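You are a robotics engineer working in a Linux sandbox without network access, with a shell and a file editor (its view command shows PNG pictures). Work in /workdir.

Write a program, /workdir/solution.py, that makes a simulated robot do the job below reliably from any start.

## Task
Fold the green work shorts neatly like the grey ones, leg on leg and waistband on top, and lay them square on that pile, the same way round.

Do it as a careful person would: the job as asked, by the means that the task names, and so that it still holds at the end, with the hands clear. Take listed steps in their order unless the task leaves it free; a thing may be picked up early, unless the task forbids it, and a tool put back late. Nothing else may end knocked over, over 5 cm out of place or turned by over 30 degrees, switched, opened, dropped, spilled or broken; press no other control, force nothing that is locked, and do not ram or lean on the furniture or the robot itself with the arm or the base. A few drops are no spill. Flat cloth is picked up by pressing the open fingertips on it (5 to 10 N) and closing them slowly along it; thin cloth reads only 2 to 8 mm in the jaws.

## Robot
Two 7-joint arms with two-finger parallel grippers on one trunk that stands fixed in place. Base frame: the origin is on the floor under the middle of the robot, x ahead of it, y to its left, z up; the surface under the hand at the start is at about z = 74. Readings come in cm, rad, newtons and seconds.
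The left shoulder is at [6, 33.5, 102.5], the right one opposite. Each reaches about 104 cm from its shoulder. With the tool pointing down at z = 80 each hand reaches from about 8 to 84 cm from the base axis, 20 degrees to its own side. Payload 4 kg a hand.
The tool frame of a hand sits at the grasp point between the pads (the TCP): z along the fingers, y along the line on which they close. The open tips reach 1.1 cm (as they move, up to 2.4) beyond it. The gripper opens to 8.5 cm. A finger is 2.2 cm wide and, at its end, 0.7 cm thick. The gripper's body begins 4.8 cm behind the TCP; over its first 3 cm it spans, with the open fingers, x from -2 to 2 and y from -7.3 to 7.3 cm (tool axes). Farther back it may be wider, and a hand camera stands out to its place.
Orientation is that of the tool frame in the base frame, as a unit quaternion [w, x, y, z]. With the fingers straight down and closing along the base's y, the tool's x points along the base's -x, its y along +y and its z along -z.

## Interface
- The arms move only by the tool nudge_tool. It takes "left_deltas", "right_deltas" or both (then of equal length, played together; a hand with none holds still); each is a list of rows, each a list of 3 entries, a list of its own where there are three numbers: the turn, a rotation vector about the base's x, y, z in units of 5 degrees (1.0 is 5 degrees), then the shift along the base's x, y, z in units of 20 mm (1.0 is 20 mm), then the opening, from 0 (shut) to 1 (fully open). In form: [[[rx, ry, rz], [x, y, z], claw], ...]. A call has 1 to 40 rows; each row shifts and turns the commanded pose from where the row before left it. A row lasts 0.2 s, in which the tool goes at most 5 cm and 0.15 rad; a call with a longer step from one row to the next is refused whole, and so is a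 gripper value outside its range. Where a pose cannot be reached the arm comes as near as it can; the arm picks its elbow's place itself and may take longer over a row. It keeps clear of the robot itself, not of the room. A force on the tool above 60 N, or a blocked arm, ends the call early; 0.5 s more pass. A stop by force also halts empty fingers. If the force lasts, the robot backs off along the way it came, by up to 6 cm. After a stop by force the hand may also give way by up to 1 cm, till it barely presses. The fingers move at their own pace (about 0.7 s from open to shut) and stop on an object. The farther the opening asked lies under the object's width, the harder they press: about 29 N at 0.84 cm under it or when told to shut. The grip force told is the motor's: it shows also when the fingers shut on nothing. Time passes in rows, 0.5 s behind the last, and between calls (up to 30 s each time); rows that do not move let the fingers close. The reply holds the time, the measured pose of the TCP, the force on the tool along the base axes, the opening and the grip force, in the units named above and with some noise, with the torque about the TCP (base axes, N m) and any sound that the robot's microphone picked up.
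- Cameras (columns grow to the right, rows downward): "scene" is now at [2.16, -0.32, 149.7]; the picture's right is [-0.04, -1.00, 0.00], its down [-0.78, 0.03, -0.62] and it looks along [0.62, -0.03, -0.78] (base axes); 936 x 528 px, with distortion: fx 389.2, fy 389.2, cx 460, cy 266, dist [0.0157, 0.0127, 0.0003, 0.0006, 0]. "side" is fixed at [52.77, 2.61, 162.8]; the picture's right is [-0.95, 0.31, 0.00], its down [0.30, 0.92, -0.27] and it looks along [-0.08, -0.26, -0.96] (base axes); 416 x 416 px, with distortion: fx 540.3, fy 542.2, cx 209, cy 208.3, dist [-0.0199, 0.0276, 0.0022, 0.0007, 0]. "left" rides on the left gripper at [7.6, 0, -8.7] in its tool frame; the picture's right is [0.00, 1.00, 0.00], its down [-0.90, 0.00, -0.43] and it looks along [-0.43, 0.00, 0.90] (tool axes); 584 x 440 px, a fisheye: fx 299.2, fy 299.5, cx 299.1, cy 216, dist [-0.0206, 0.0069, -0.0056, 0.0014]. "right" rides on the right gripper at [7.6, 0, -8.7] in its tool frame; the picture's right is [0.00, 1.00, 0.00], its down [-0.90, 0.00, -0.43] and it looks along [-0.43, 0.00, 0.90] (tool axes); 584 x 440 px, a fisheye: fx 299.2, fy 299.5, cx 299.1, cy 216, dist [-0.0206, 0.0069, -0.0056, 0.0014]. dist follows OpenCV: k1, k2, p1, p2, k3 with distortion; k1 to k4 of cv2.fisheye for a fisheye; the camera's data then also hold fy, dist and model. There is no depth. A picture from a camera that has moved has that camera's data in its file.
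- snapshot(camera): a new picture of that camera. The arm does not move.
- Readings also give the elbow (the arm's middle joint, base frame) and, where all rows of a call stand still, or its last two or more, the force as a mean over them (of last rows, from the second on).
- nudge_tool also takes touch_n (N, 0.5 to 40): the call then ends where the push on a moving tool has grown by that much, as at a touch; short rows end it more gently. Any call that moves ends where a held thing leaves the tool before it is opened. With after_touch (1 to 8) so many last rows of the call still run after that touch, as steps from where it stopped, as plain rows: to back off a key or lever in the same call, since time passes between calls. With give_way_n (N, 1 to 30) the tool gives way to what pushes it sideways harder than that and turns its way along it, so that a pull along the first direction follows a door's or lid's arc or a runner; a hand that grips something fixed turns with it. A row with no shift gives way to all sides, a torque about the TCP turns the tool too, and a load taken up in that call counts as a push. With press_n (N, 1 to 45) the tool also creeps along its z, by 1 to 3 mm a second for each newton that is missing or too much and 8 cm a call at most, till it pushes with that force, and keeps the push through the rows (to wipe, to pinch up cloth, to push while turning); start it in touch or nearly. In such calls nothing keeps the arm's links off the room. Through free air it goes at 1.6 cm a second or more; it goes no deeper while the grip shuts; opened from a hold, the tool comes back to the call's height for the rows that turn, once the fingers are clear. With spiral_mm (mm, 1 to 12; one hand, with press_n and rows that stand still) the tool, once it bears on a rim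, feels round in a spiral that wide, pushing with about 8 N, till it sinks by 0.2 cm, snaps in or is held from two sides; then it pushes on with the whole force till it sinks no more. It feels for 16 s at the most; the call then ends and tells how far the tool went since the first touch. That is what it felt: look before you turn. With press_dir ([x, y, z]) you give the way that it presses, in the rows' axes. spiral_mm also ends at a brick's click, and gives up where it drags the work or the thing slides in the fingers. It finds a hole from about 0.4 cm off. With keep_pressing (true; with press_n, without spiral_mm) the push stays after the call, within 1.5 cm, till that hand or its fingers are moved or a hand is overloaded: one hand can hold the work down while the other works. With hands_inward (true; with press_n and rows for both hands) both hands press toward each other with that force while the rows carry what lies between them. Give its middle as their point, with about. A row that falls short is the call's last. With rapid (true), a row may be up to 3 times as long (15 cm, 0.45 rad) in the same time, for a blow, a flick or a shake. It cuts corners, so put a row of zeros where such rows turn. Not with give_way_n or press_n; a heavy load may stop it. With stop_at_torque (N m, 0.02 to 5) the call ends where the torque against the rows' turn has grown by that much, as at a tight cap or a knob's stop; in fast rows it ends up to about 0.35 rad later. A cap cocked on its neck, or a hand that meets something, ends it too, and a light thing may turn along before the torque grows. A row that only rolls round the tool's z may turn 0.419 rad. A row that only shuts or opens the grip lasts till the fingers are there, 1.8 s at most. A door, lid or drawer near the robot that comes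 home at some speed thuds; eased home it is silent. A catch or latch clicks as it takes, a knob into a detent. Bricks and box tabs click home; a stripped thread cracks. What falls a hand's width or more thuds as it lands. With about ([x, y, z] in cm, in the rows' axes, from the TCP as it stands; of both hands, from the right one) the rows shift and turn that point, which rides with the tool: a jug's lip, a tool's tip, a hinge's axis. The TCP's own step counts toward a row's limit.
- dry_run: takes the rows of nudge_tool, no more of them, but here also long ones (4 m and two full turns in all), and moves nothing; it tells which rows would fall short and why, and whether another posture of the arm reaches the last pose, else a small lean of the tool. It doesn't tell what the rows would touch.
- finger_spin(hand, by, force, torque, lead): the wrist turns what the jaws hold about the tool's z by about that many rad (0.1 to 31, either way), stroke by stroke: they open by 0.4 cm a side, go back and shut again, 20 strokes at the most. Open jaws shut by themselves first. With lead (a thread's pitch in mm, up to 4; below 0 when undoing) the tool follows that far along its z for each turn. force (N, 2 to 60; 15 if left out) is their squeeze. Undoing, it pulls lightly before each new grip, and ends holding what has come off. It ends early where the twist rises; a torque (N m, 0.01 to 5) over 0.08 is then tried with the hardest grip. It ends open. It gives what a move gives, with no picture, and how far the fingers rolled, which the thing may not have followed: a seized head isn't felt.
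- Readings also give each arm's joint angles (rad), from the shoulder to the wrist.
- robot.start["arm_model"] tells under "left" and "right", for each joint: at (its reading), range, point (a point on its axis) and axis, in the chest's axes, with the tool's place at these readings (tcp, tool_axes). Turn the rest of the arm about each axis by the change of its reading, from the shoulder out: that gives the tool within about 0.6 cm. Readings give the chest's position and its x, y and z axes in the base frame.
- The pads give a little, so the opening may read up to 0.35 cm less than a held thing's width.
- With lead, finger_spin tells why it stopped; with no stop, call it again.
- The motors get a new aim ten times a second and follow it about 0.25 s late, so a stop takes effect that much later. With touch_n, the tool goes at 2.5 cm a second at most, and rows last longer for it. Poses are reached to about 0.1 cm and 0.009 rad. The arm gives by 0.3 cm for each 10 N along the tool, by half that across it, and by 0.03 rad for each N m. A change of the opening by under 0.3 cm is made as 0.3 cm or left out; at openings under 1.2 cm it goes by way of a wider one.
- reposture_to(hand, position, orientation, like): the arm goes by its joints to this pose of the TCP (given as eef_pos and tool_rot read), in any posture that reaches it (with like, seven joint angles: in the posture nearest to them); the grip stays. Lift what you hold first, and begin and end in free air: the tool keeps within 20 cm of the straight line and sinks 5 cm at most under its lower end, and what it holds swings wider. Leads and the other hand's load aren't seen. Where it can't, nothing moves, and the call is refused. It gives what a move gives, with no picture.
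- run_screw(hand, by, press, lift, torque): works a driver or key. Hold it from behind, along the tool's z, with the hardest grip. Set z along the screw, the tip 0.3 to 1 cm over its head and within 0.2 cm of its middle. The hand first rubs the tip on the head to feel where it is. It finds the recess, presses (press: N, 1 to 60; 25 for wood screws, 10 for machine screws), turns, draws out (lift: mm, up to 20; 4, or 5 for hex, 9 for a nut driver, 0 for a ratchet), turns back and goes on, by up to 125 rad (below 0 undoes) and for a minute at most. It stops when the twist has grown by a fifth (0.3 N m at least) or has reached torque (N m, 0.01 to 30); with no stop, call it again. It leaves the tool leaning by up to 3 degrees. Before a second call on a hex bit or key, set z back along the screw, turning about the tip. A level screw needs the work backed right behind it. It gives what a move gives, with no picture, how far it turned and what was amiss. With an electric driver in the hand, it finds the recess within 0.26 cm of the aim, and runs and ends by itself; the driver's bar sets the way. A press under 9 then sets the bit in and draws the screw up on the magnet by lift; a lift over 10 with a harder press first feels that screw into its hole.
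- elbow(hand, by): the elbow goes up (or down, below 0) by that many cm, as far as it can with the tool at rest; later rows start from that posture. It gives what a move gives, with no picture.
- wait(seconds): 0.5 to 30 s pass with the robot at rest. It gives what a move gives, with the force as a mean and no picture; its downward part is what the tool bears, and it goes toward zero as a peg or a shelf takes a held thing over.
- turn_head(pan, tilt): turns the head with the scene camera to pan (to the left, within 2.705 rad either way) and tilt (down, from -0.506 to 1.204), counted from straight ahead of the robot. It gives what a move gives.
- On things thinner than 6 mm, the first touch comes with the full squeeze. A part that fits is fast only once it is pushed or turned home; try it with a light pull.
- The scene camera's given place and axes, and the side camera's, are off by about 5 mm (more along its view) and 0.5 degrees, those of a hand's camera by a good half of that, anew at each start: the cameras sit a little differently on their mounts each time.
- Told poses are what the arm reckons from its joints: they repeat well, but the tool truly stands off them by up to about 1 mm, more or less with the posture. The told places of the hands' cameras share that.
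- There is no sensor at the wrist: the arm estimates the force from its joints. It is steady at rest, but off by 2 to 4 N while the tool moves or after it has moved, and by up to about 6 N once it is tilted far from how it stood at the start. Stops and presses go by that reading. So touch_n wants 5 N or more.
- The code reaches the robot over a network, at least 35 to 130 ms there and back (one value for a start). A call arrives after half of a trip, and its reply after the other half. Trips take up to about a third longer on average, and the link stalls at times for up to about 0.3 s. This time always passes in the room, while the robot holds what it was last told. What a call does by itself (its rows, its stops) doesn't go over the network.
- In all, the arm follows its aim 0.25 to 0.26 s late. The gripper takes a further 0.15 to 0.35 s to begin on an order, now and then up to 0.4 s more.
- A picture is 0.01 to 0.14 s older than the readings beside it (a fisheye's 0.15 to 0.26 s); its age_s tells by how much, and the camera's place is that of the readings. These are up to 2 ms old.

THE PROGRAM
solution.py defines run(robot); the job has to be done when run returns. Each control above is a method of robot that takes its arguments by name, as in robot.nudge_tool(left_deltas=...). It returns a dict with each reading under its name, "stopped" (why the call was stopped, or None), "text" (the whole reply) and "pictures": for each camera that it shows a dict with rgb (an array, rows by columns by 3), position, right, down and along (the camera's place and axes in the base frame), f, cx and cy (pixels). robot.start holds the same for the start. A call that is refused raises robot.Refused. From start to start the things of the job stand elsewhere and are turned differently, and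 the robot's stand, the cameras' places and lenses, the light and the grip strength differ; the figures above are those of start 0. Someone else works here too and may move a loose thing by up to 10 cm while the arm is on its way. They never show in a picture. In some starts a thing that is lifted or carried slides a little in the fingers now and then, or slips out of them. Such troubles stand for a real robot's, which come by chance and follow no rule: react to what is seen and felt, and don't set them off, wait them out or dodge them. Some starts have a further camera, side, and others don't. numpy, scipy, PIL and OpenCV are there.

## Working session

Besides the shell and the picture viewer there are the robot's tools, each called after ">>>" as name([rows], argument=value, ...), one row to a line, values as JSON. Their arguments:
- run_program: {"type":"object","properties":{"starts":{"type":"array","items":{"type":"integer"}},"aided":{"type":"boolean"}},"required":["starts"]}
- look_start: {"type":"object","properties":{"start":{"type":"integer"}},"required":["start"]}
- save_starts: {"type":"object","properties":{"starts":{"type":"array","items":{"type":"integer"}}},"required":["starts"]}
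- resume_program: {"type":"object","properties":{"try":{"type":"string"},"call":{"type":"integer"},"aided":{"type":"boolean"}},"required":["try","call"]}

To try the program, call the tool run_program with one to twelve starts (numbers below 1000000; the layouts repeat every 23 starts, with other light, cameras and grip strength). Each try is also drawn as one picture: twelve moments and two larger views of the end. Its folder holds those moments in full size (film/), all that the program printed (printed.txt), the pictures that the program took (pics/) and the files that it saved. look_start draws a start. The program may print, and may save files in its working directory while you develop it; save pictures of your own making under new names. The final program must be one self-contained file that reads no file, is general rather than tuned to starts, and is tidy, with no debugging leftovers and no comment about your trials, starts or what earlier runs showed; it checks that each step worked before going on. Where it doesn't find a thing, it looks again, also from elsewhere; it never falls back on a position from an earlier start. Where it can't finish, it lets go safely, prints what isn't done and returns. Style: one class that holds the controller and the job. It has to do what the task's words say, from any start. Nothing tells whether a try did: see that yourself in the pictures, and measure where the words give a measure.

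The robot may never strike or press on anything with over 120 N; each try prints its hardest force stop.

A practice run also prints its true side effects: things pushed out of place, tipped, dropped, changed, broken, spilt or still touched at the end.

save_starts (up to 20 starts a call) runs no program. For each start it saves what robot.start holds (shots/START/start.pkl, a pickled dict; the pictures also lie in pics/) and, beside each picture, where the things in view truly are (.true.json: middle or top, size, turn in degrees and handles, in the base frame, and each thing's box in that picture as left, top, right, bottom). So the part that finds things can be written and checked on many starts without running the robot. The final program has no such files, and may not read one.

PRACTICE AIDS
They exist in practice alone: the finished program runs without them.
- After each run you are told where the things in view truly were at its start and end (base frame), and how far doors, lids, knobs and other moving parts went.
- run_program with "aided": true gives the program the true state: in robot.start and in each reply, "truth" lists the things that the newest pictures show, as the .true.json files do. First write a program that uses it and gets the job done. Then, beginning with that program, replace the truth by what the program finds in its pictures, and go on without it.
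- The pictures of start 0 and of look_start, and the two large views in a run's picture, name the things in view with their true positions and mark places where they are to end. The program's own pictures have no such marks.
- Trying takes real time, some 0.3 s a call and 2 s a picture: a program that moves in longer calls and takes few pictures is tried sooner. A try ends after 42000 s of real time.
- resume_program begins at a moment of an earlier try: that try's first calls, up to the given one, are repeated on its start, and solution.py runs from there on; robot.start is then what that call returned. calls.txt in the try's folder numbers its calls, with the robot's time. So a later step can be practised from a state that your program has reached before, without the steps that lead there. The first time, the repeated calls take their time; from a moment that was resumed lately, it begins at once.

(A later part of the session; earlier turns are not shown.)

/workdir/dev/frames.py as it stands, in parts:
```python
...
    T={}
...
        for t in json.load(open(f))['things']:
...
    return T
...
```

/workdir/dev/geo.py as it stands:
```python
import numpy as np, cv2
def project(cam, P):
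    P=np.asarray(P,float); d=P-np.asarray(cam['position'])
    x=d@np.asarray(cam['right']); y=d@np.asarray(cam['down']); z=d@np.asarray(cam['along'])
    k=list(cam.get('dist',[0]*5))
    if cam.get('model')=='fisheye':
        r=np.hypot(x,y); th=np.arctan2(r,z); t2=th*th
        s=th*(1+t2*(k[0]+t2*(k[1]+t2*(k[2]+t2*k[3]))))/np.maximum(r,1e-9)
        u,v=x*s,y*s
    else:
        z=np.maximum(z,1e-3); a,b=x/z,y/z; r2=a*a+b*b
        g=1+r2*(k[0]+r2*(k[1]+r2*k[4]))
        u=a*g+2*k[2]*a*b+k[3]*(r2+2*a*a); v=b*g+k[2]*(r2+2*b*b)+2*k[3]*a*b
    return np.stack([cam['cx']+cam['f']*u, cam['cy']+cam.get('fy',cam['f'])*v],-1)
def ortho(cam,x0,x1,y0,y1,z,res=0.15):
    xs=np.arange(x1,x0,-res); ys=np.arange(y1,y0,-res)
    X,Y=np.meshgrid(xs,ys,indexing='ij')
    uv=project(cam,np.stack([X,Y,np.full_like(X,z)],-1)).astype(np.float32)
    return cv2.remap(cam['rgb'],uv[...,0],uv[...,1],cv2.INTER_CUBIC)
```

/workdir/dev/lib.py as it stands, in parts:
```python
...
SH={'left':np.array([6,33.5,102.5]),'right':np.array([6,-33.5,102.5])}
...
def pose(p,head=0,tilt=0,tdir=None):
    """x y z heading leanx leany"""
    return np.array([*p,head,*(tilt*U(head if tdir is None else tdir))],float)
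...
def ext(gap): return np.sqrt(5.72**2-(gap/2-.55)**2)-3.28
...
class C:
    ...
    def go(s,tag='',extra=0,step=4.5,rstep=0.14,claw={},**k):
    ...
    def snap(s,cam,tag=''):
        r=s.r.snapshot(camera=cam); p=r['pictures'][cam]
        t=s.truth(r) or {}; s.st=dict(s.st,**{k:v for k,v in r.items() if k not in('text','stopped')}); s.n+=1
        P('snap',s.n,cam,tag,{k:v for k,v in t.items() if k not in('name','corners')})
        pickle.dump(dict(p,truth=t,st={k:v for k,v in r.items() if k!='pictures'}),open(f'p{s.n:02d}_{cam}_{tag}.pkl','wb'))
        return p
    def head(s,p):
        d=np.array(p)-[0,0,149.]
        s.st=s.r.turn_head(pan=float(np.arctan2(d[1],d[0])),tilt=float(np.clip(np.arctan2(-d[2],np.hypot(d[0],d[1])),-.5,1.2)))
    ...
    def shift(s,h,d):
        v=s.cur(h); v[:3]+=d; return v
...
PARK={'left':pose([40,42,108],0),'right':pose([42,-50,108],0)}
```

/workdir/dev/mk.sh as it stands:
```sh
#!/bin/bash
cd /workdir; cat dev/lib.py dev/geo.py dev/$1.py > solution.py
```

View /workdir/out/a.png

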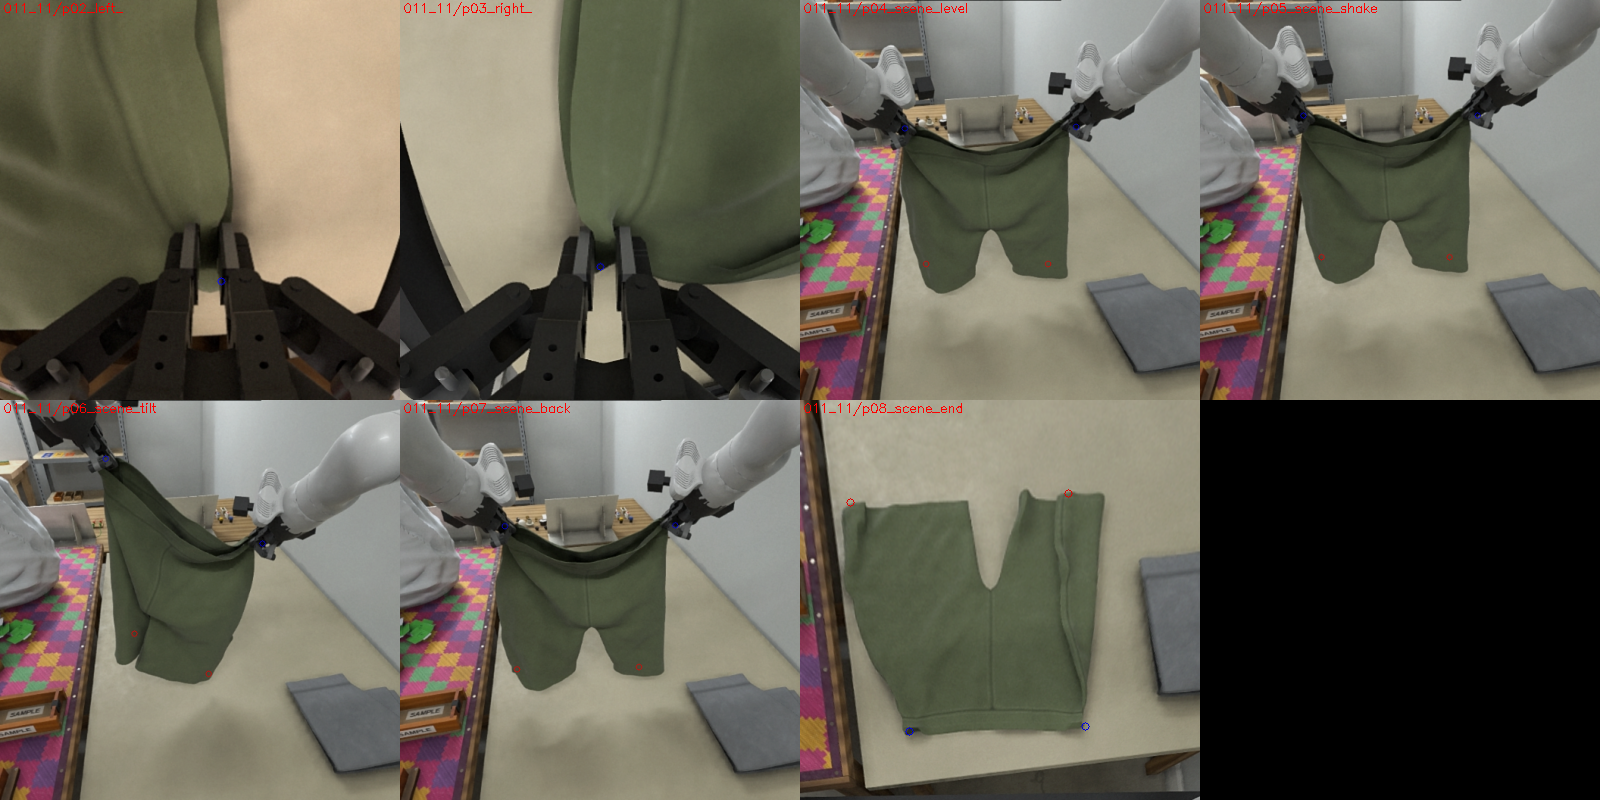

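```bash
cd /workdir; tail -1 runs/011_start11/calls.txt; cat > dev/e8.py <<'E'
def run(robot):
    c=C(robot)
    c.go('look',right=pose([62,-18,98],0,10)); c.snap('right')
    z=74.6+ext(6.0)
    c.go('down',claw={'right':.7,'left':.7},right=[pose([69,-13,86],90),pose([69,-13,z],90)],left=[pose([68,12,86],-90),pose([68,12,z],-90)],step=[4.5,3])
    c.snap('right')
    c.go('sweep',right=pose([70,-24,z],90),left=pose([68,19,z],-90),step=2)
    c.snap('right')
    c.go('sweep',right=pose([71,-36,z],90),left=pose([68,19,z+4],-90),step=2)
    c.snap('right')
    c.go('away',**{h:[c.shift(h,[0,0,8]),PARK[h]] for h in SH})
    c.head([50,0,74]); c.snap('scene','end')
E
dev/mk.sh e8
```

```text
39 74.7 s snapshot
```

>>> resume_program(try="011_start11", call=39, aided=true)

```text
start 11: the program ran to its end; ended at 91 s after 11 calls; force stops 0; side effects: none; picture: runs/012_start11/film.png
truly, at the start (base frame, cm): green shorts middle [44.3, -2.2, 77.3], its own corners (two of the hem, then the upper outer ends) [[39.4, -1.7, 74.1], [41.4, -13.4, 74.1], [52.4, -13.4, 74.4], [53.1, 1.7, 74.3]], the middle of its top edge [47.3, -9.5, 74.1], 19% lying open; folded grey shorts middle [50.1, -50.3, 76.4], turned -83.0 degrees; folded grey shorts middle [48.4, -52.0, 74.8], turned -85.0 degrees; notched end middle [34.3, 38.5, 82.5], turned -84.0 degrees; sample box middle [52.6, 40.9, 82.6], turned -84.0 degrees; plain end middle [33.8, 43.3, 82.5], turned -84.0 degrees
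truly, at the end (base frame, cm): green shorts middle [55.5, -4.8, 74.5], its own corners (two of the hem, then the upper outer ends) [[73.8, 26.8, 75.4], [75.1, -37.0, 75.4], [33.3, -22.2, 74.9], [34.0, 11.8, 75.7]], the middle of its top edge [33.9, -4.5, 74.3], 86% lying open; plain end middle [33.8, 43.3, 82.5], turned -84.0 degrees; notched end middle [34.3, 38.5, 82.5], turned -84.0 degrees; sample box middle [52.6, 40.9, 82.6], turned -84.0 degrees; folded grey shorts middle [50.1, -50.3, 76.4], turned -83.0 degrees; plywood back middle [33.3, 61.4, 81.1], turned -84.0 degrees; folded grey shorts middle [48.4, -52.0, 74.8], turned -85.0 degrees; three-socket carton middle [56.2, 67.7, 82.9], turned -122.0 degrees; four-switch carton middle [48.5, 72.8, 81.5], turned 60.0 degrees
```

```bash
cd /workdir; r=$(ls -d runs/* | tail -1); cat $r/log.txt | cut -c1-250;  python3 dev/top.py 5 0.2 15 95 -45 35 $(for f in $r/p0[1-4]*.pkl; do echo r:$f; done) $r/p*end.pkl
```

```text
[look] t=77.3 real=2 | l [40.0, 42.0, 108.0] F[-0.8, 1.0, 0.7] gap 4.28 | r [62.0, -17.9, 97.9] F[0.6, -0.4, -2.0] gap 4.32 
snap 1 right  {'centre': [52.2, -3.0, 74.5], 'top_z': 77.0, 'own_corners': [[74.4, 25.0, 74.9], [76.2, -18.7, 75.0], [29.7, -22.1, 74.8], [28.8, 13.2, 75.7]], 'lies_open': 0.84, 'neck': [29.3, -4.0, 74.3]}
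[down] t=81.2 real=7 | l [68.0, 12.0, 76.6] F[-1.6, 0.1, 0.6] gap 6.0 | r [69.0, -13.1, 76.5] F[-0.2, -0.6, -1.2] gap 6.0 
snap 2 right  {'centre': [52.2, -3.0, 74.5], 'top_z': 77.0, 'own_corners': [[74.4, 25.0, 74.9], [76.2, -18.7, 75.0], [29.7, -22.1, 74.8], [28.8, 13.2, 75.7]], 'lies_open': 0.84, 'neck': [29.3, -4.0, 74.3]}
[sweep] t=83.1 real=17 | l [68.0, 19.0, 76.5] F[-0.9, -1.0, 0.6] gap 6.0 | r [70.0, -24.0, 76.6] F[-0.2, 0.3, -1.8] gap 6.0 
snap 3 right  {'centre': [52.4, -2.9, 74.5], 'top_z': 77.5, 'own_corners': [[74.0, 26.6, 75.4], [75.5, -27.8, 75.1], [30.3, -22.1, 75.2], [29.1, 13.3, 75.8]], 'lies_open': 0.87, 'neck': [29.4, -3.7, 74.3]}
[sweep] t=85.3 real=29 | l [68.0, 19.0, 80.5] F[-1.6, -0.9, -1.1] gap 5.96 | r [71.0, -35.9, 76.5] F[0.5, 3.2, -0.8] gap 6.0 
snap 4 right  {'centre': [55.2, -5.2, 74.6], 'top_z': 78.8, 'own_corners': [[73.8, 26.4, 75.3], [74.6, -37.8, 74.2], [32.8, -22.0, 75.1], [33.9, 11.7, 75.8]], 'lies_open': 0.87, 'neck': [33.7, -4.4, 74.4]}
[away] t=89.6 real=39 | l [40.1, 42.1, 108.0] F[-1.6, 0.3, -0.1] gap 6.0 | r [42.0, -50.0, 108.0] F[-0.3, -0.5, -1.2] gap 6.0 
snap 5 scene end {'centre': [55.5, -4.8, 74.5], 'top_z': 77.5, 'own_corners': [[73.8, 26.8, 75.4], [75.1, -37.0, 75.4], [33.3, -22.2, 74.9], [34.0, 11.8, 75.7]], 'lies_open': 0.86, 'neck': [33.9, -4.5, 74.3]}
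```

View /workdir/out/a.png

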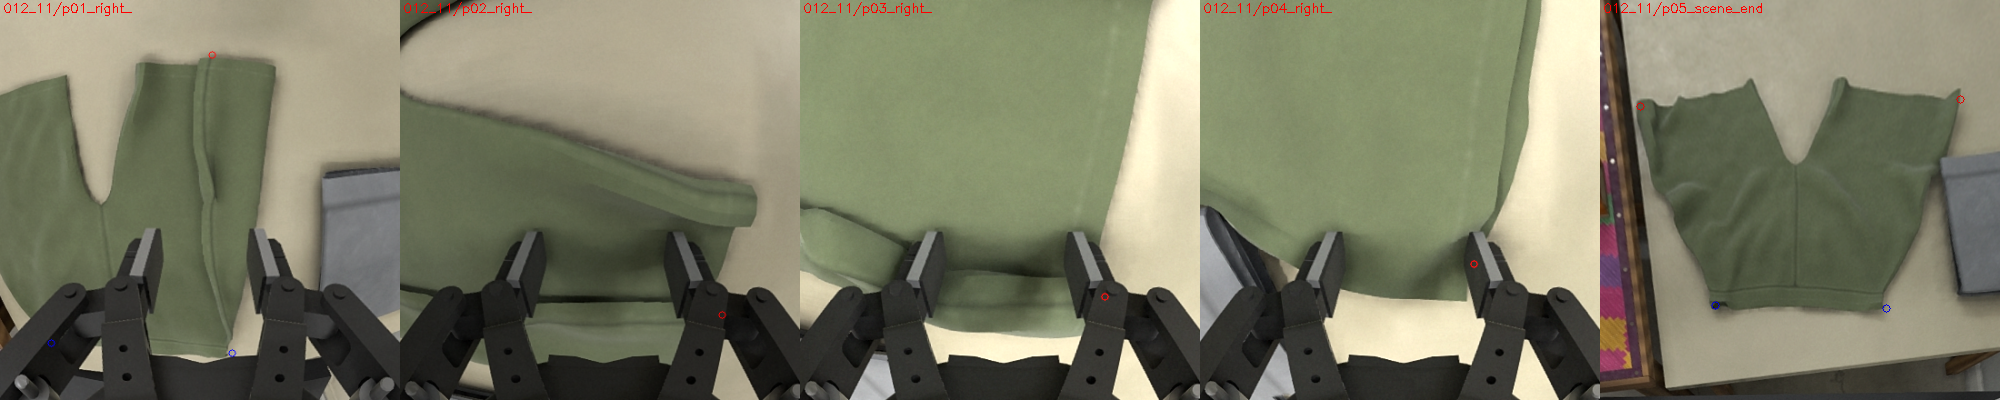

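```bash
cd /workdir; ls; ls dev runs; cat dev/lib.py; cat dev/geo.py; cat dev/mk.sh; cat dev/top.py
```

```text
dev
out
pics
runs
shots
solution.py
start0
dev:
a.py
e1.py
e2.py
e3.py
e4.py
e5.py
e6.py
e7.py
e8.py
frames.py
geo.py
lib.py
mk.sh
mont.py
sheet.py
top.py

runs:
002_start1
004_start0
005_start11
005_start13
005_start4
006_start11
007_start11
008_start11
010_start103
010_start11
010_start126
010_start34
010_start57
010_start80
011_start11
012_start11
import numpy as np, cv2, time, pickle, json
from scipy.spatial.transform import Rotation as Rot
FLIP=Rot.from_quat([1,0,0,0])
SH={'left':np.array([6,33.5,102.5]),'right':np.array([6,-33.5,102.5])}
OT={'left':'right','right':'left'}
def U(a): return np.array([np.cos(np.radians(a)),np.sin(np.radians(a))])
def ang(v): return float(np.degrees(np.arctan2(v[1],v[0])))
def pose(p,head=0,tilt=0,tdir=None):
    """x y z heading leanx leany"""
    return np.array([*p,head,*(tilt*U(head if tdir is None else tdir))],float)
def rot_of(v):
    return Rot.from_rotvec(np.radians([v[5],-v[4],0]))*Rot.from_euler('z',v[3],degrees=True)*FLIP
def ext(gap): return np.sqrt(5.72**2-(gap/2-.55)**2)-3.28
_LOG=open('log.txt','a')
def P(*a): print(*a,file=_LOG,flush=True)
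class C:
    def __init__(s,robot):
        s.r=robot; s.st=robot.start; s.n=0; s.t0=time.time()
        s.claw={h:(0.0 if s.st[h+'_grip_force']>5 else min(1,s.st[h+'_finger_gap']/8.5)) for h in SH}
    def pos(s,h): return np.array(s.st[h+'_eef_pos'],float)
    def rot(s,h): q=s.st[h+'_tool_rot']; return Rot.from_quat([*q[1:],q[0]])
    def cur(s,h):
        R=s.rot(h); z=R.apply([0,0,1]); t=np.degrees(np.arccos(np.clip(-z[2],-1,1))); l=t*U(ang(z))
        x=(Rot.from_rotvec(np.radians([l[1],-l[0],0])).inv()*R).apply([1,0,0]); a=ang(x)
        j=s.st[h+'_joint angles']; est=np.degrees(j[6]+j[4]*np.cos(j[5])*(abs(j[5])<1))*(-1 if h=='left' else 1)+ang(s.pos(h)-SH[h])
        a+=360*np.round((est-a)/360)
        return np.array([*s.pos(h),a,*l])
    def log(s,tag):
        st=s.st; w=[l[:170] for l in st['text'].split('\n') if 'reach' in l or 'sound' in l or 'heard' in l or 'left the' in l]
        P(f"[{tag}] t={st['clock']} real={time.time()-s.t0:.0f}",*[f"| {h[0]} {np.round(s.pos(h),1).tolist()} F{st[h+'_wrist_force']} gap {st[h+'_finger_gap']}" for h in SH],(st['stopped'] or '')[:70],*w)
        if any('reach' in l for l in w) and 'shut' not in tag: raise RuntimeError('short')
    def truth(s,st=None):
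        for t in (st or s.st).get('truth',[]) or []:
            if t['name']=='green shorts': return t
    def oc(s): return np.array(s.truth()['own_corners'])
    def nudge(s,tag='',**k):
        s.st=s.r.nudge_tool(**k); s.log(tag); return s.st
    def go(s,tag='',extra=0,step=4.5,rstep=0.14,claw={},**k):
        g={h:k.pop(h) for h in SH if h in k}
        g={h:np.atleast_2d(v) for h,v in g.items()}
        cur={h:s.cur(h) for h in g}; V={h:[cur[h]] for h in g}
        for i in range(len(next(iter(g.values())))):
            st=step[i] if np.ndim(step) else step
            n=1
            for h in g:
                d=g[h][i]-V[h][-1]
                n=max(n,int(np.ceil(max(np.linalg.norm(d[:3])/st,np.radians(np.hypot(abs(d[3])+.45*np.linalg.norm(d[4:]),np.linalg.norm(d[4:])))/rstep)-1e-6)))
            for h in g: V[h]+=list(np.linspace(V[h][-1],g[h][i],n+1)[1:])
        rows={}
        for h in g:
            s.claw[h]=float(claw.get(h,s.claw[h])); R=[rot_of(v) for v in V[h]]
            rows[h]=[[(np.degrees((R[i+1]*R[i].inv()).as_rotvec())/5).tolist(),((V[h][i+1]-V[h][i])[:3]/2).tolist(),s.claw[h]] for i in range(len(R)-1)]+[[[0,0,0],[0,0,0],s.claw[h]]]*extra
        for i in range(0,len(rows[h]),40):
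            s.nudge(tag,**{a+'_deltas':b[i:i+40] for a,b in rows.items()},**k)
            if s.st['stopped']: break
    def grip(s,tag,**k):
        g={h:k.pop(h) for h in SH if h in k}; s.claw.update(g)
        s.nudge(tag,**{h+'_deltas':[[[0,0,0],[0,0,0],float(v)]] for h,v in g.items()},**k)
    def snap(s,cam,tag=''):
        r=s.r.snapshot(camera=cam); p=r['pictures'][cam]
        t=s.truth(r) or {}; s.st=dict(s.st,**{k:v for k,v in r.items() if k not in('text','stopped')}); s.n+=1
        P('snap',s.n,cam,tag,{k:v for k,v in t.items() if k not in('name','corners')})
        pickle.dump(dict(p,truth=t,st={k:v for k,v in r.items() if k!='pictures'}),open(f'p{s.n:02d}_{cam}_{tag}.pkl','wb'))
        return p
    def head(s,p):
        d=np.array(p)-[0,0,149.]
        s.st=s.r.turn_head(pan=float(np.arctan2(d[1],d[0])),tilt=float(np.clip(np.arctan2(-d[2],np.hypot(d[0],d[1])),-.5,1.2)))
    def pinch(s,op=.6,z0=74.3,hover=88,press=7,**k):
        """hand=(xy, heading, tilt)"""
        def at(z): 
            return {h:pose([*(np.array(xy)[:2]-2.3*np.sin(np.radians(t))*U(hd)),z+(2.3*np.cos(np.radians(t))+1.1*np.sin(np.radians(t)))],hd,t) for h,(xy,hd,t) in k.items()}
        a,b=at(hover),at(z0+.6)
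        s.go('down',claw={h:op for h in k},step=[4.5,4],**{h:[a[h],b[h]] for h in k})
        s.nudge('press',press_n=press,**{h+'_deltas':[[[0,0,0],[0,0,0],op]]*3 for h in k})
        s.grip('shut',press_n=press,**{h:0 for h in k})
    def shift(s,h,d):
        v=s.cur(h); v[:3]+=d; return v
KEYS={44.25:0,45.1:1,52.82:2,45.28:3,44.96:4,45.14:5,44.31:6,44.99:7,44.91:8,51.1:9,43.67:10,51.32:11}
def variant(robot): return KEYS[robot.start['left_eef_pos'][0]]
PARK={'left':pose([40,42,108],0),'right':pose([42,-50,108],0)}
import numpy as np, cv2
def project(cam, P):
    P=np.asarray(P,float); d=P-np.asarray(cam['position'])
    x=d@np.asarray(cam['right']); y=d@np.asarray(cam['down']); z=d@np.asarray(cam['along'])
    k=list(cam.get('dist',[0]*5))
    if cam.get('model')=='fisheye':
        r=np.hypot(x,y); th=np.arctan2(r,z); t2=th*th
        s=th*(1+t2*(k[0]+t2*(k[1]+t2*(k[2]+t2*k[3]))))/np.maximum(r,1e-9)
        u,v=x*s,y*s
    else:
        z=np.maximum(z,1e-3); a,b=x/z,y/z; r2=a*a+b*b
        g=1+r2*(k[0]+r2*(k[1]+r2*k[4]))
        u=a*g+2*k[2]*a*b+k[3]*(r2+2*a*a); v=b*g+k[2]*(r2+2*b*b)+2*k[3]*a*b
    return np.stack([cam['cx']+cam['f']*u, cam['cy']+cam.get('fy',cam['f'])*v],-1)
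def ortho(cam,x0,x1,y0,y1,z,res=0.15):
    xs=np.arange(x1,x0,-res); ys=np.arange(y1,y0,-res)
    X,Y=np.meshgrid(xs,ys,indexing='ij')
    uv=project(cam,np.stack([X,Y,np.full_like(X,z)],-1)).astype(np.float32)
    return cv2.remap(cam['rgb'],uv[...,0],uv[...,1],cv2.INTER_CUBIC)
#!/bin/bash
cd /workdir; cat dev/lib.py dev/geo.py dev/$1.py > solution.py
import sys,pickle,glob; sys.path.insert(0,'/workdir/dev')
from geo import *
# top.py cols res x0 x1 y0 y1 files(pkl)...   prefix 'r:' = raw picture
cols=int(sys.argv[1]); res=float(sys.argv[2]); x0,x1,y0,y1=map(float,sys.argv[3:7]); ims=[]
H,W=len(np.arange(x1,x0,-res)),len(np.arange(y1,y0,-res))
for f in sys.argv[7:]:
    raw=f.startswith('r:'); f=f[2:] if raw else f
    g=sorted(glob.glob(f))
    if not g: ims.append(np.zeros((H,W,3),np.uint8)); continue
    f=g[-1]; p=pickle.load(open(f,'rb')); t=p.get('truth') or {}
    if raw:
        im=p['rgb'][:,:,::-1].copy()
        if 'own_corners' in t:
            for k,u in enumerate(project(p,t['own_corners'])): cv2.circle(im,tuple(np.int32(u)),4,(0,0,255) if k<2 else (255,0,0),1)
        h,w=im.shape[:2]; ww=min(w,int(h*W/H)); im=cv2.resize(im[:,(w-ww)//2:(w+ww)//2],(W,H),interpolation=cv2.INTER_AREA)
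    else:
        im=ortho(p,x0,x1,y0,y1,74.5,res)[:,:,::-1].copy()
        for k,c in enumerate(t.get('own_corners',[])): cv2.circle(im,(int((y1-c[1])/res),int((x1-c[0])/res)),4,(0,0,255) if k<2 else (255,0,0),1)
    im=np.clip(im*(150/max(60,np.percentile(im,75))),0,255).astype(np.uint8)
    cv2.putText(im,f.replace('runs/','').replace('.pkl','').replace('start',''),(3,12),0,.42,(0,0,255),1); ims.append(im)
while len(ims)%cols: ims.append(ims[0]*0)
cv2.imwrite('/workdir/out/a.png',np.vstack([np.hstack(ims[i:i+cols]) for i in range(0,len(ims),cols)]))
```

```bash
cd /workdir; cat dev/e8.py; cat dev/e7.py; cat dev/frames.py; cat runs/012_start11/calls.txt | tail -20
```

```text
def run(robot):
    c=C(robot)
    c.go('look',right=pose([62,-18,98],0,10)); c.snap('right')
    z=74.6+ext(6.0)
    c.go('down',claw={'right':.7,'left':.7},right=[pose([69,-13,86],90),pose([69,-13,z],90)],left=[pose([68,12,86],-90),pose([68,12,z],-90)],step=[4.5,3])
    c.snap('right')
    c.go('sweep',right=pose([70,-24,z],90),left=pose([68,19,z],-90),step=2)
    c.snap('right')
    c.go('sweep',right=pose([71,-36,z],90),left=pose([68,19,z+4],-90),step=2)
    c.snap('right')
    c.go('away',**{h:[c.shift(h,[0,0,8]),PARK[h]] for h in SH})
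    c.head([50,0,74]); c.snap('scene','end')
def run(robot):
    c=C(robot); c.snap('scene'); oc=c.oc()
    A,B=oc[3][:2],oc[2][:2]
    c.pinch(op=.5,left=(A+[1.2,-1.5],-90,0),right=(B+[1.2,1.5],90,0))
    c.snap('left'); c.snap('right')
    w=np.linalg.norm(c.pos('left')-c.pos('right'))/2+.5; y0=-4
    W=lambda x,z,t,dz=0,dy=0:dict(left=pose([x,y0+w*np.cos(np.arcsin(dz/w))+dy,z+dz],-80,t,-15),right=pose([x,y0-w*np.cos(np.arcsin(dz/w))+dy,z-dz],80,t,15))
    def run_(tag,L,**k): c.go(tag,**{h:[W(*w)[h] for w in L] for h in SH},**k)
    run_('lift',[(38,92,10),(60,130,50)],extra=2); c.head([60,-4,105]); c.snap('scene','level')
    run_('shake',[(60,136,50),(60,126,50),(60,136,50),(60,126,50),(60,132,50)],extra=4,step=10,rapid=True); c.snap('scene','shake')
    run_('tilt',[(60,134,50,8)],extra=2); c.snap('scene','tilt')
    run_('tilt',[(60,130,50,0)],extra=2); c.snap('scene','back')
    run_('lay',[(78,125,55),(76,118,55),(55,97,35),(40,85,15),(30,77.5,0)])
    c.grip('open',left=.5,right=.5)
    c.go('away',**{h:[c.shift(h,[0,0,8]),PARK[h]] for h in SH})
    c.head([50,0,74]); c.snap('scene','end')
import pickle,sys,json,glob; sys.path.insert(0,'dev')
from geo import *
L=lambda i: pickle.load(open(f'/workdir/shots/{i}/start.pkl','rb'))
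def things(i):
    T={}
    for f in glob.glob(f'/workdir/shots/{i}/pics/*.true.json'):
        for t in json.load(open(f))['things']:
            T[t['name']+(str(t['centre'][2]) if 'grey' in t['name'] else '')]=t
    return T
def rot(a): return np.array([[np.cos(a),-np.sin(a)],[np.sin(a),np.cos(a)]])
T0=things(0)
def frame(i):
    T=things(i); names=[n for n in T if n in T0 and 'shorts' not in n or 'grey' in n]
    A=np.array([T0[n]['centre'][:2] for n in names]); B=np.array([T[n]['centre'][:2] for n in names])
    a0,b0=A.mean(0),B.mean(0); H=(A-a0).T@(B-b0); ang=np.arctan2(H[0,1]-H[1,0],H[0,0]+H[1,1])
    return ang,b0-rot(ang)@a0
if __name__=='__main__':
  for i in range(23):
    ang,t=frame(i); T=things(i)
    p=rot(ang)@np.array([64,-49.4])+t
    g=np.array(T['green shorts']['centre'][:2]); n=np.array(T['green shorts']['neck'][:2])-g
    ta=ang+np.radians(6)
    gl=rot(-ta)@(g-p); rb=rot(-ta)@(-p)
    print(i,'tableyaw',round(np.degrees(ta),1),'pile',p.round(1),'dR',np.linalg.norm(p-[6,-33.5]).round(),'dL',np.linalg.norm(p-[6,33.5]).round(),'heap in table',gl.round(1),'ang',round(np.degrees(np.arctan2(n[1],n[0])-ta)),'robot',rb.round(1),'heap dR dL',np.linalg.norm(g-[6,-33.5]).round(),np.linalg.norm(g-[6,33.5]).round())
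  ims=[]
  for i in (4,5,19,18):
    s=L(i); im=ortho(s['pictures']['scene'],-10,170,-110,110,74,0.25)[:,:,::-1].copy()
    px=lambda x,y:(int((110-y)/.25),int((170-x)/.25))
    for y in(33.5,-33.5): cv2.circle(im,px(6,y),int(72/.25),(0,0,255),1); cv2.circle(im,px(6,y),5,(0,0,255),-1)
    for x in range(0,170,20):
        for y in range(-100,110,20): cv2.circle(im,px(x,y),2,(255,0,0),-1)
    ims.append(im)
  cv2.imwrite('out/a.png',np.vstack([np.hstack(ims[:2]),np.hstack(ims[2:])]))
31 61.5 s nudge_tool
32 61.6 s snapshot
33 63.3 s nudge_tool
34 63.4 s snapshot
35 68.5 s nudge_tool
36 69.9 s nudge_tool
37 73.3 s nudge_tool
38 74.6 s turn_head
39 74.7 s snapshot
40 77.3 s nudge_tool
41 77.4 s snapshot
42 81.2 s nudge_tool
43 81.3 s snapshot
44 83.1 s nudge_tool
45 83.2 s snapshot
46 85.3 s nudge_tool
47 85.4 s snapshot
48 89.6 s nudge_tool
49 90.7 s turn_head
50 90.8 s snapshot
```

View /workdir/start0/pics/000_scene.png

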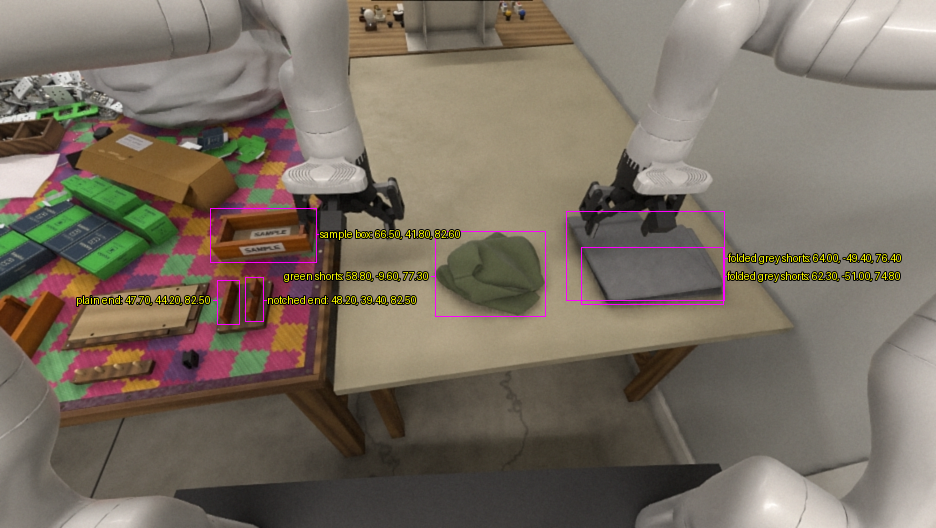

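```bash
cd /workdir; ls runs/012_start11 runs/012_start11/film; python dev/top.py 1 0.12 15 105 -75 45 "runs/012_start11/p*_scene_end.pkl"; python -c "
import sys; sys.path.insert(0,'dev')
from frames import *
T=things(11)
for k,v in T.items():
    if 'shorts' in k: print(k,v)
"; python dev/frames.py; python dev/top.py 1 0.12 15 105 -75 45 "runs/012_start11/p*_scene_end.pkl"
```

```text
runs/012_start11:
calls.txt
film
film.png
log.txt
p01_right_.pkl
p02_right_.pkl
p03_right_.pkl
p04_right_.pkl
p05_scene_end.pkl
pics
printed.txt
solution.py

runs/012_start11/film:
00_43s.png
01_49s.png
02_55s.png
03_62s.png
04_69s.png
05_75s.png
06_75s.png
07_75s.png
08_81s.png
09_90s.png
10_91s.png
11_91s.png
green shorts {'name': 'green shorts', 'centre': [44.3, -2.2, 77.3], 'corners': [[57.2, -6.6, 75.0], [46.7, 10.5, 74.2], [32.1, -6.6, 74.3], [46.2, -15.6, 74.8]], 'top_z': 86.1, 'own_corners': [[39.4, -1.7, 74.1], [41.4, -13.4, 74.1], [52.4, -13.4, 74.4], [53.1, 1.7, 74.3]], 'lies_open': 0.19, 'neck': [47.3, -9.5, 74.1], 'box': [127, 55, 287, 214]}
folded grey shorts76.4 {'name': 'folded grey shorts', 'centre': [50.1, -50.3, 76.4], 'size': [31.7, 27.8, 1.6], 'yaw': -83.0, 'tilt': 0, 'foot_top_z': [75.6, 77.2], 'box': [-20, 98, 93, 244]}
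folded grey shorts74.8 {'name': 'folded grey shorts', 'centre': [48.4, -52.0, 74.8], 'size': [31.7, 27.8, 1.6], 'yaw': -85.0, 'tilt': 0, 'foot_top_z': [73.7, 75.8], 'box': [-17, 98, 93, 232]}
0 tableyaw 6.0 pile [ 64.  -49.4] dR 60.0 dL 101.0 heap in table [-1.  40.1] ang -68 robot [-58.5  55.8] heap dR dL 58.0 68.0
1 tableyaw -1.2 pile [ 50.2 -59.5] dR 51.0 dL 103.0 heap in table [ 7.1 40.1] ang -77 robot [-51.4  58.4] heap dR dL 54.0 74.0
2 tableyaw -3.3 pile [ 41.9 -68.7] dR 50.0 dL 108.0 heap in table [ 2.3 48.2] ang -98 robot [-45.8  66.2] heap dR dL 43.0 68.0
3 tableyaw 3.0 pile [ 58.1 -47.3] dR 54.0 dL 96.0 heap in table [ 2.6 45.9] ang -74 robot [-55.6  50.2] heap dR dL 61.0 63.0
4 tableyaw 9.2 pile [ 55.6 -37.1] dR 50.0 dL 86.0 heap in table [ 2.6 46.3] ang -66 robot [-49.   45.4] heap dR dL 62.0 51.0
5 tableyaw 32.5 pile [89.6 -1.7] dR 89.0 dL 91.0 heap in table [-1.6 48.6] ang -89 robot [-74.7  49.5] heap dR dL 91.0 56.0
6 tableyaw -11.6 pile [ 53.4 -44.6] dR 49.0 dL 91.0 heap in table [-0.  46.5] ang -68 robot [-61.3  33. ] heap dR dL 66.0 65.0
7 tableyaw 9.5 pile [ 65.  -45.4] dR 60.0 dL 99.0 heap in table [ 5.6 43.8] ang -90 robot [-56.7  55.5] heap dR dL 66.0 67.0
8 tableyaw -9.5 pile [ 43.3 -81. ] dR 60.0 dL 120.0 heap in table [ 7.8 47. ] ang -81 robot [-56.   72.8] heap dR dL 53.0 87.0
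9 tableyaw 12.7 pile [ 65.3 -44.6] dR 60.0 dL 98.0 heap in table [ 2.2 48.5] ang -67 robot [-53.9  57.8] heap dR dL 63.0 59.0
10 tableyaw 12.0 pile [ 68.8 -56.9] dR 67.0 dL 110.0 heap in table [-3.7 47.5] ang -68 robot [-55.5  70. ] heap dR dL 54.0 67.0
11 tableyaw 6.0 pile [ 50.1 -50.3] dR 47.0 dL 95.0 heap in table [-0.7 48.5] ang -74 robot [-44.6  55.3] heap dR dL 49.0 52.0
12 tableyaw 8.7 pile [ 65.  -45.5] dR 60.0 dL 99.0 heap in table [ 0.3 49.8] ang -67 robot [-57.4  54.8] heap dR dL 64.0 60.0
13 tableyaw 4.5 pile [ 54.  -41.4] dR 49.0 dL 89.0 heap in table [-0.4 46.7] ang -84 robot [-50.6  45.5] heap dR dL 58.0 52.0
14 tableyaw -1.4 pile [ 41.8 -59.6] dR 44.0 dL 100.0 heap in table [-1.  49.4] ang -77 robot [-43.2  58.6] heap dR dL 43.0 57.0
15 tableyaw -3.7 pile [ 51.2 -44.8] dR 47.0 dL 90.0 heap in table [ 2.5 48.2] ang -87 robot [-54.   41.4] heap dR dL 63.0 59.0
16 tableyaw -0.2 pile [ 42.9 -38.6] dR 37.0 dL 81.0 heap in table [ 3.3 49.6] ang -57 robot [-43.   38.4] heap dR dL 60.0 46.0
17 tableyaw -9.5 pile [ 47.3 -47.3] dR 44.0 dL 91.0 heap in table [-3.2 47.2] ang -51 robot [-54.5  38.8] heap dR dL 57.0 57.0
18 tableyaw 35.1 pile [ 85.4 -12.4] dR 82.0 dL 92.0 heap in table [ 4.9 47.6] ang -77 robot [-62.7  59.2] heap dR dL 84.0 56.0
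19 tableyaw -14.0 pile [ 38.1 -73.6] dR 51.0 dL 112.0 heap in table [ 1.4 49.9] ang -82 robot [-54.8  62.2] heap dR dL 46.0 75.0
20 tableyaw -5.8 pile [ 49.9 -64.9] dR 54.0 dL 108.0 heap in table [ 7.6 44.9] ang -90 robot [-56.2  59.6] heap dR dL 57.0 78.0
21 tableyaw -14.0 pile [ 40.5 -68.2] dR 49.0 dL 107.0 heap in table [ 8.5 46.1] ang -72 robot [-55.7  56.4] heap dR dL 54.0 80.0
22 tableyaw -2.9 pile [ 48.1 -72.1] dR 57.0 dL 114.0 heap in table [ 3.5 50.4] ang -90 robot [-51.7  69.5] heap dR dL 50.0 73.0
```

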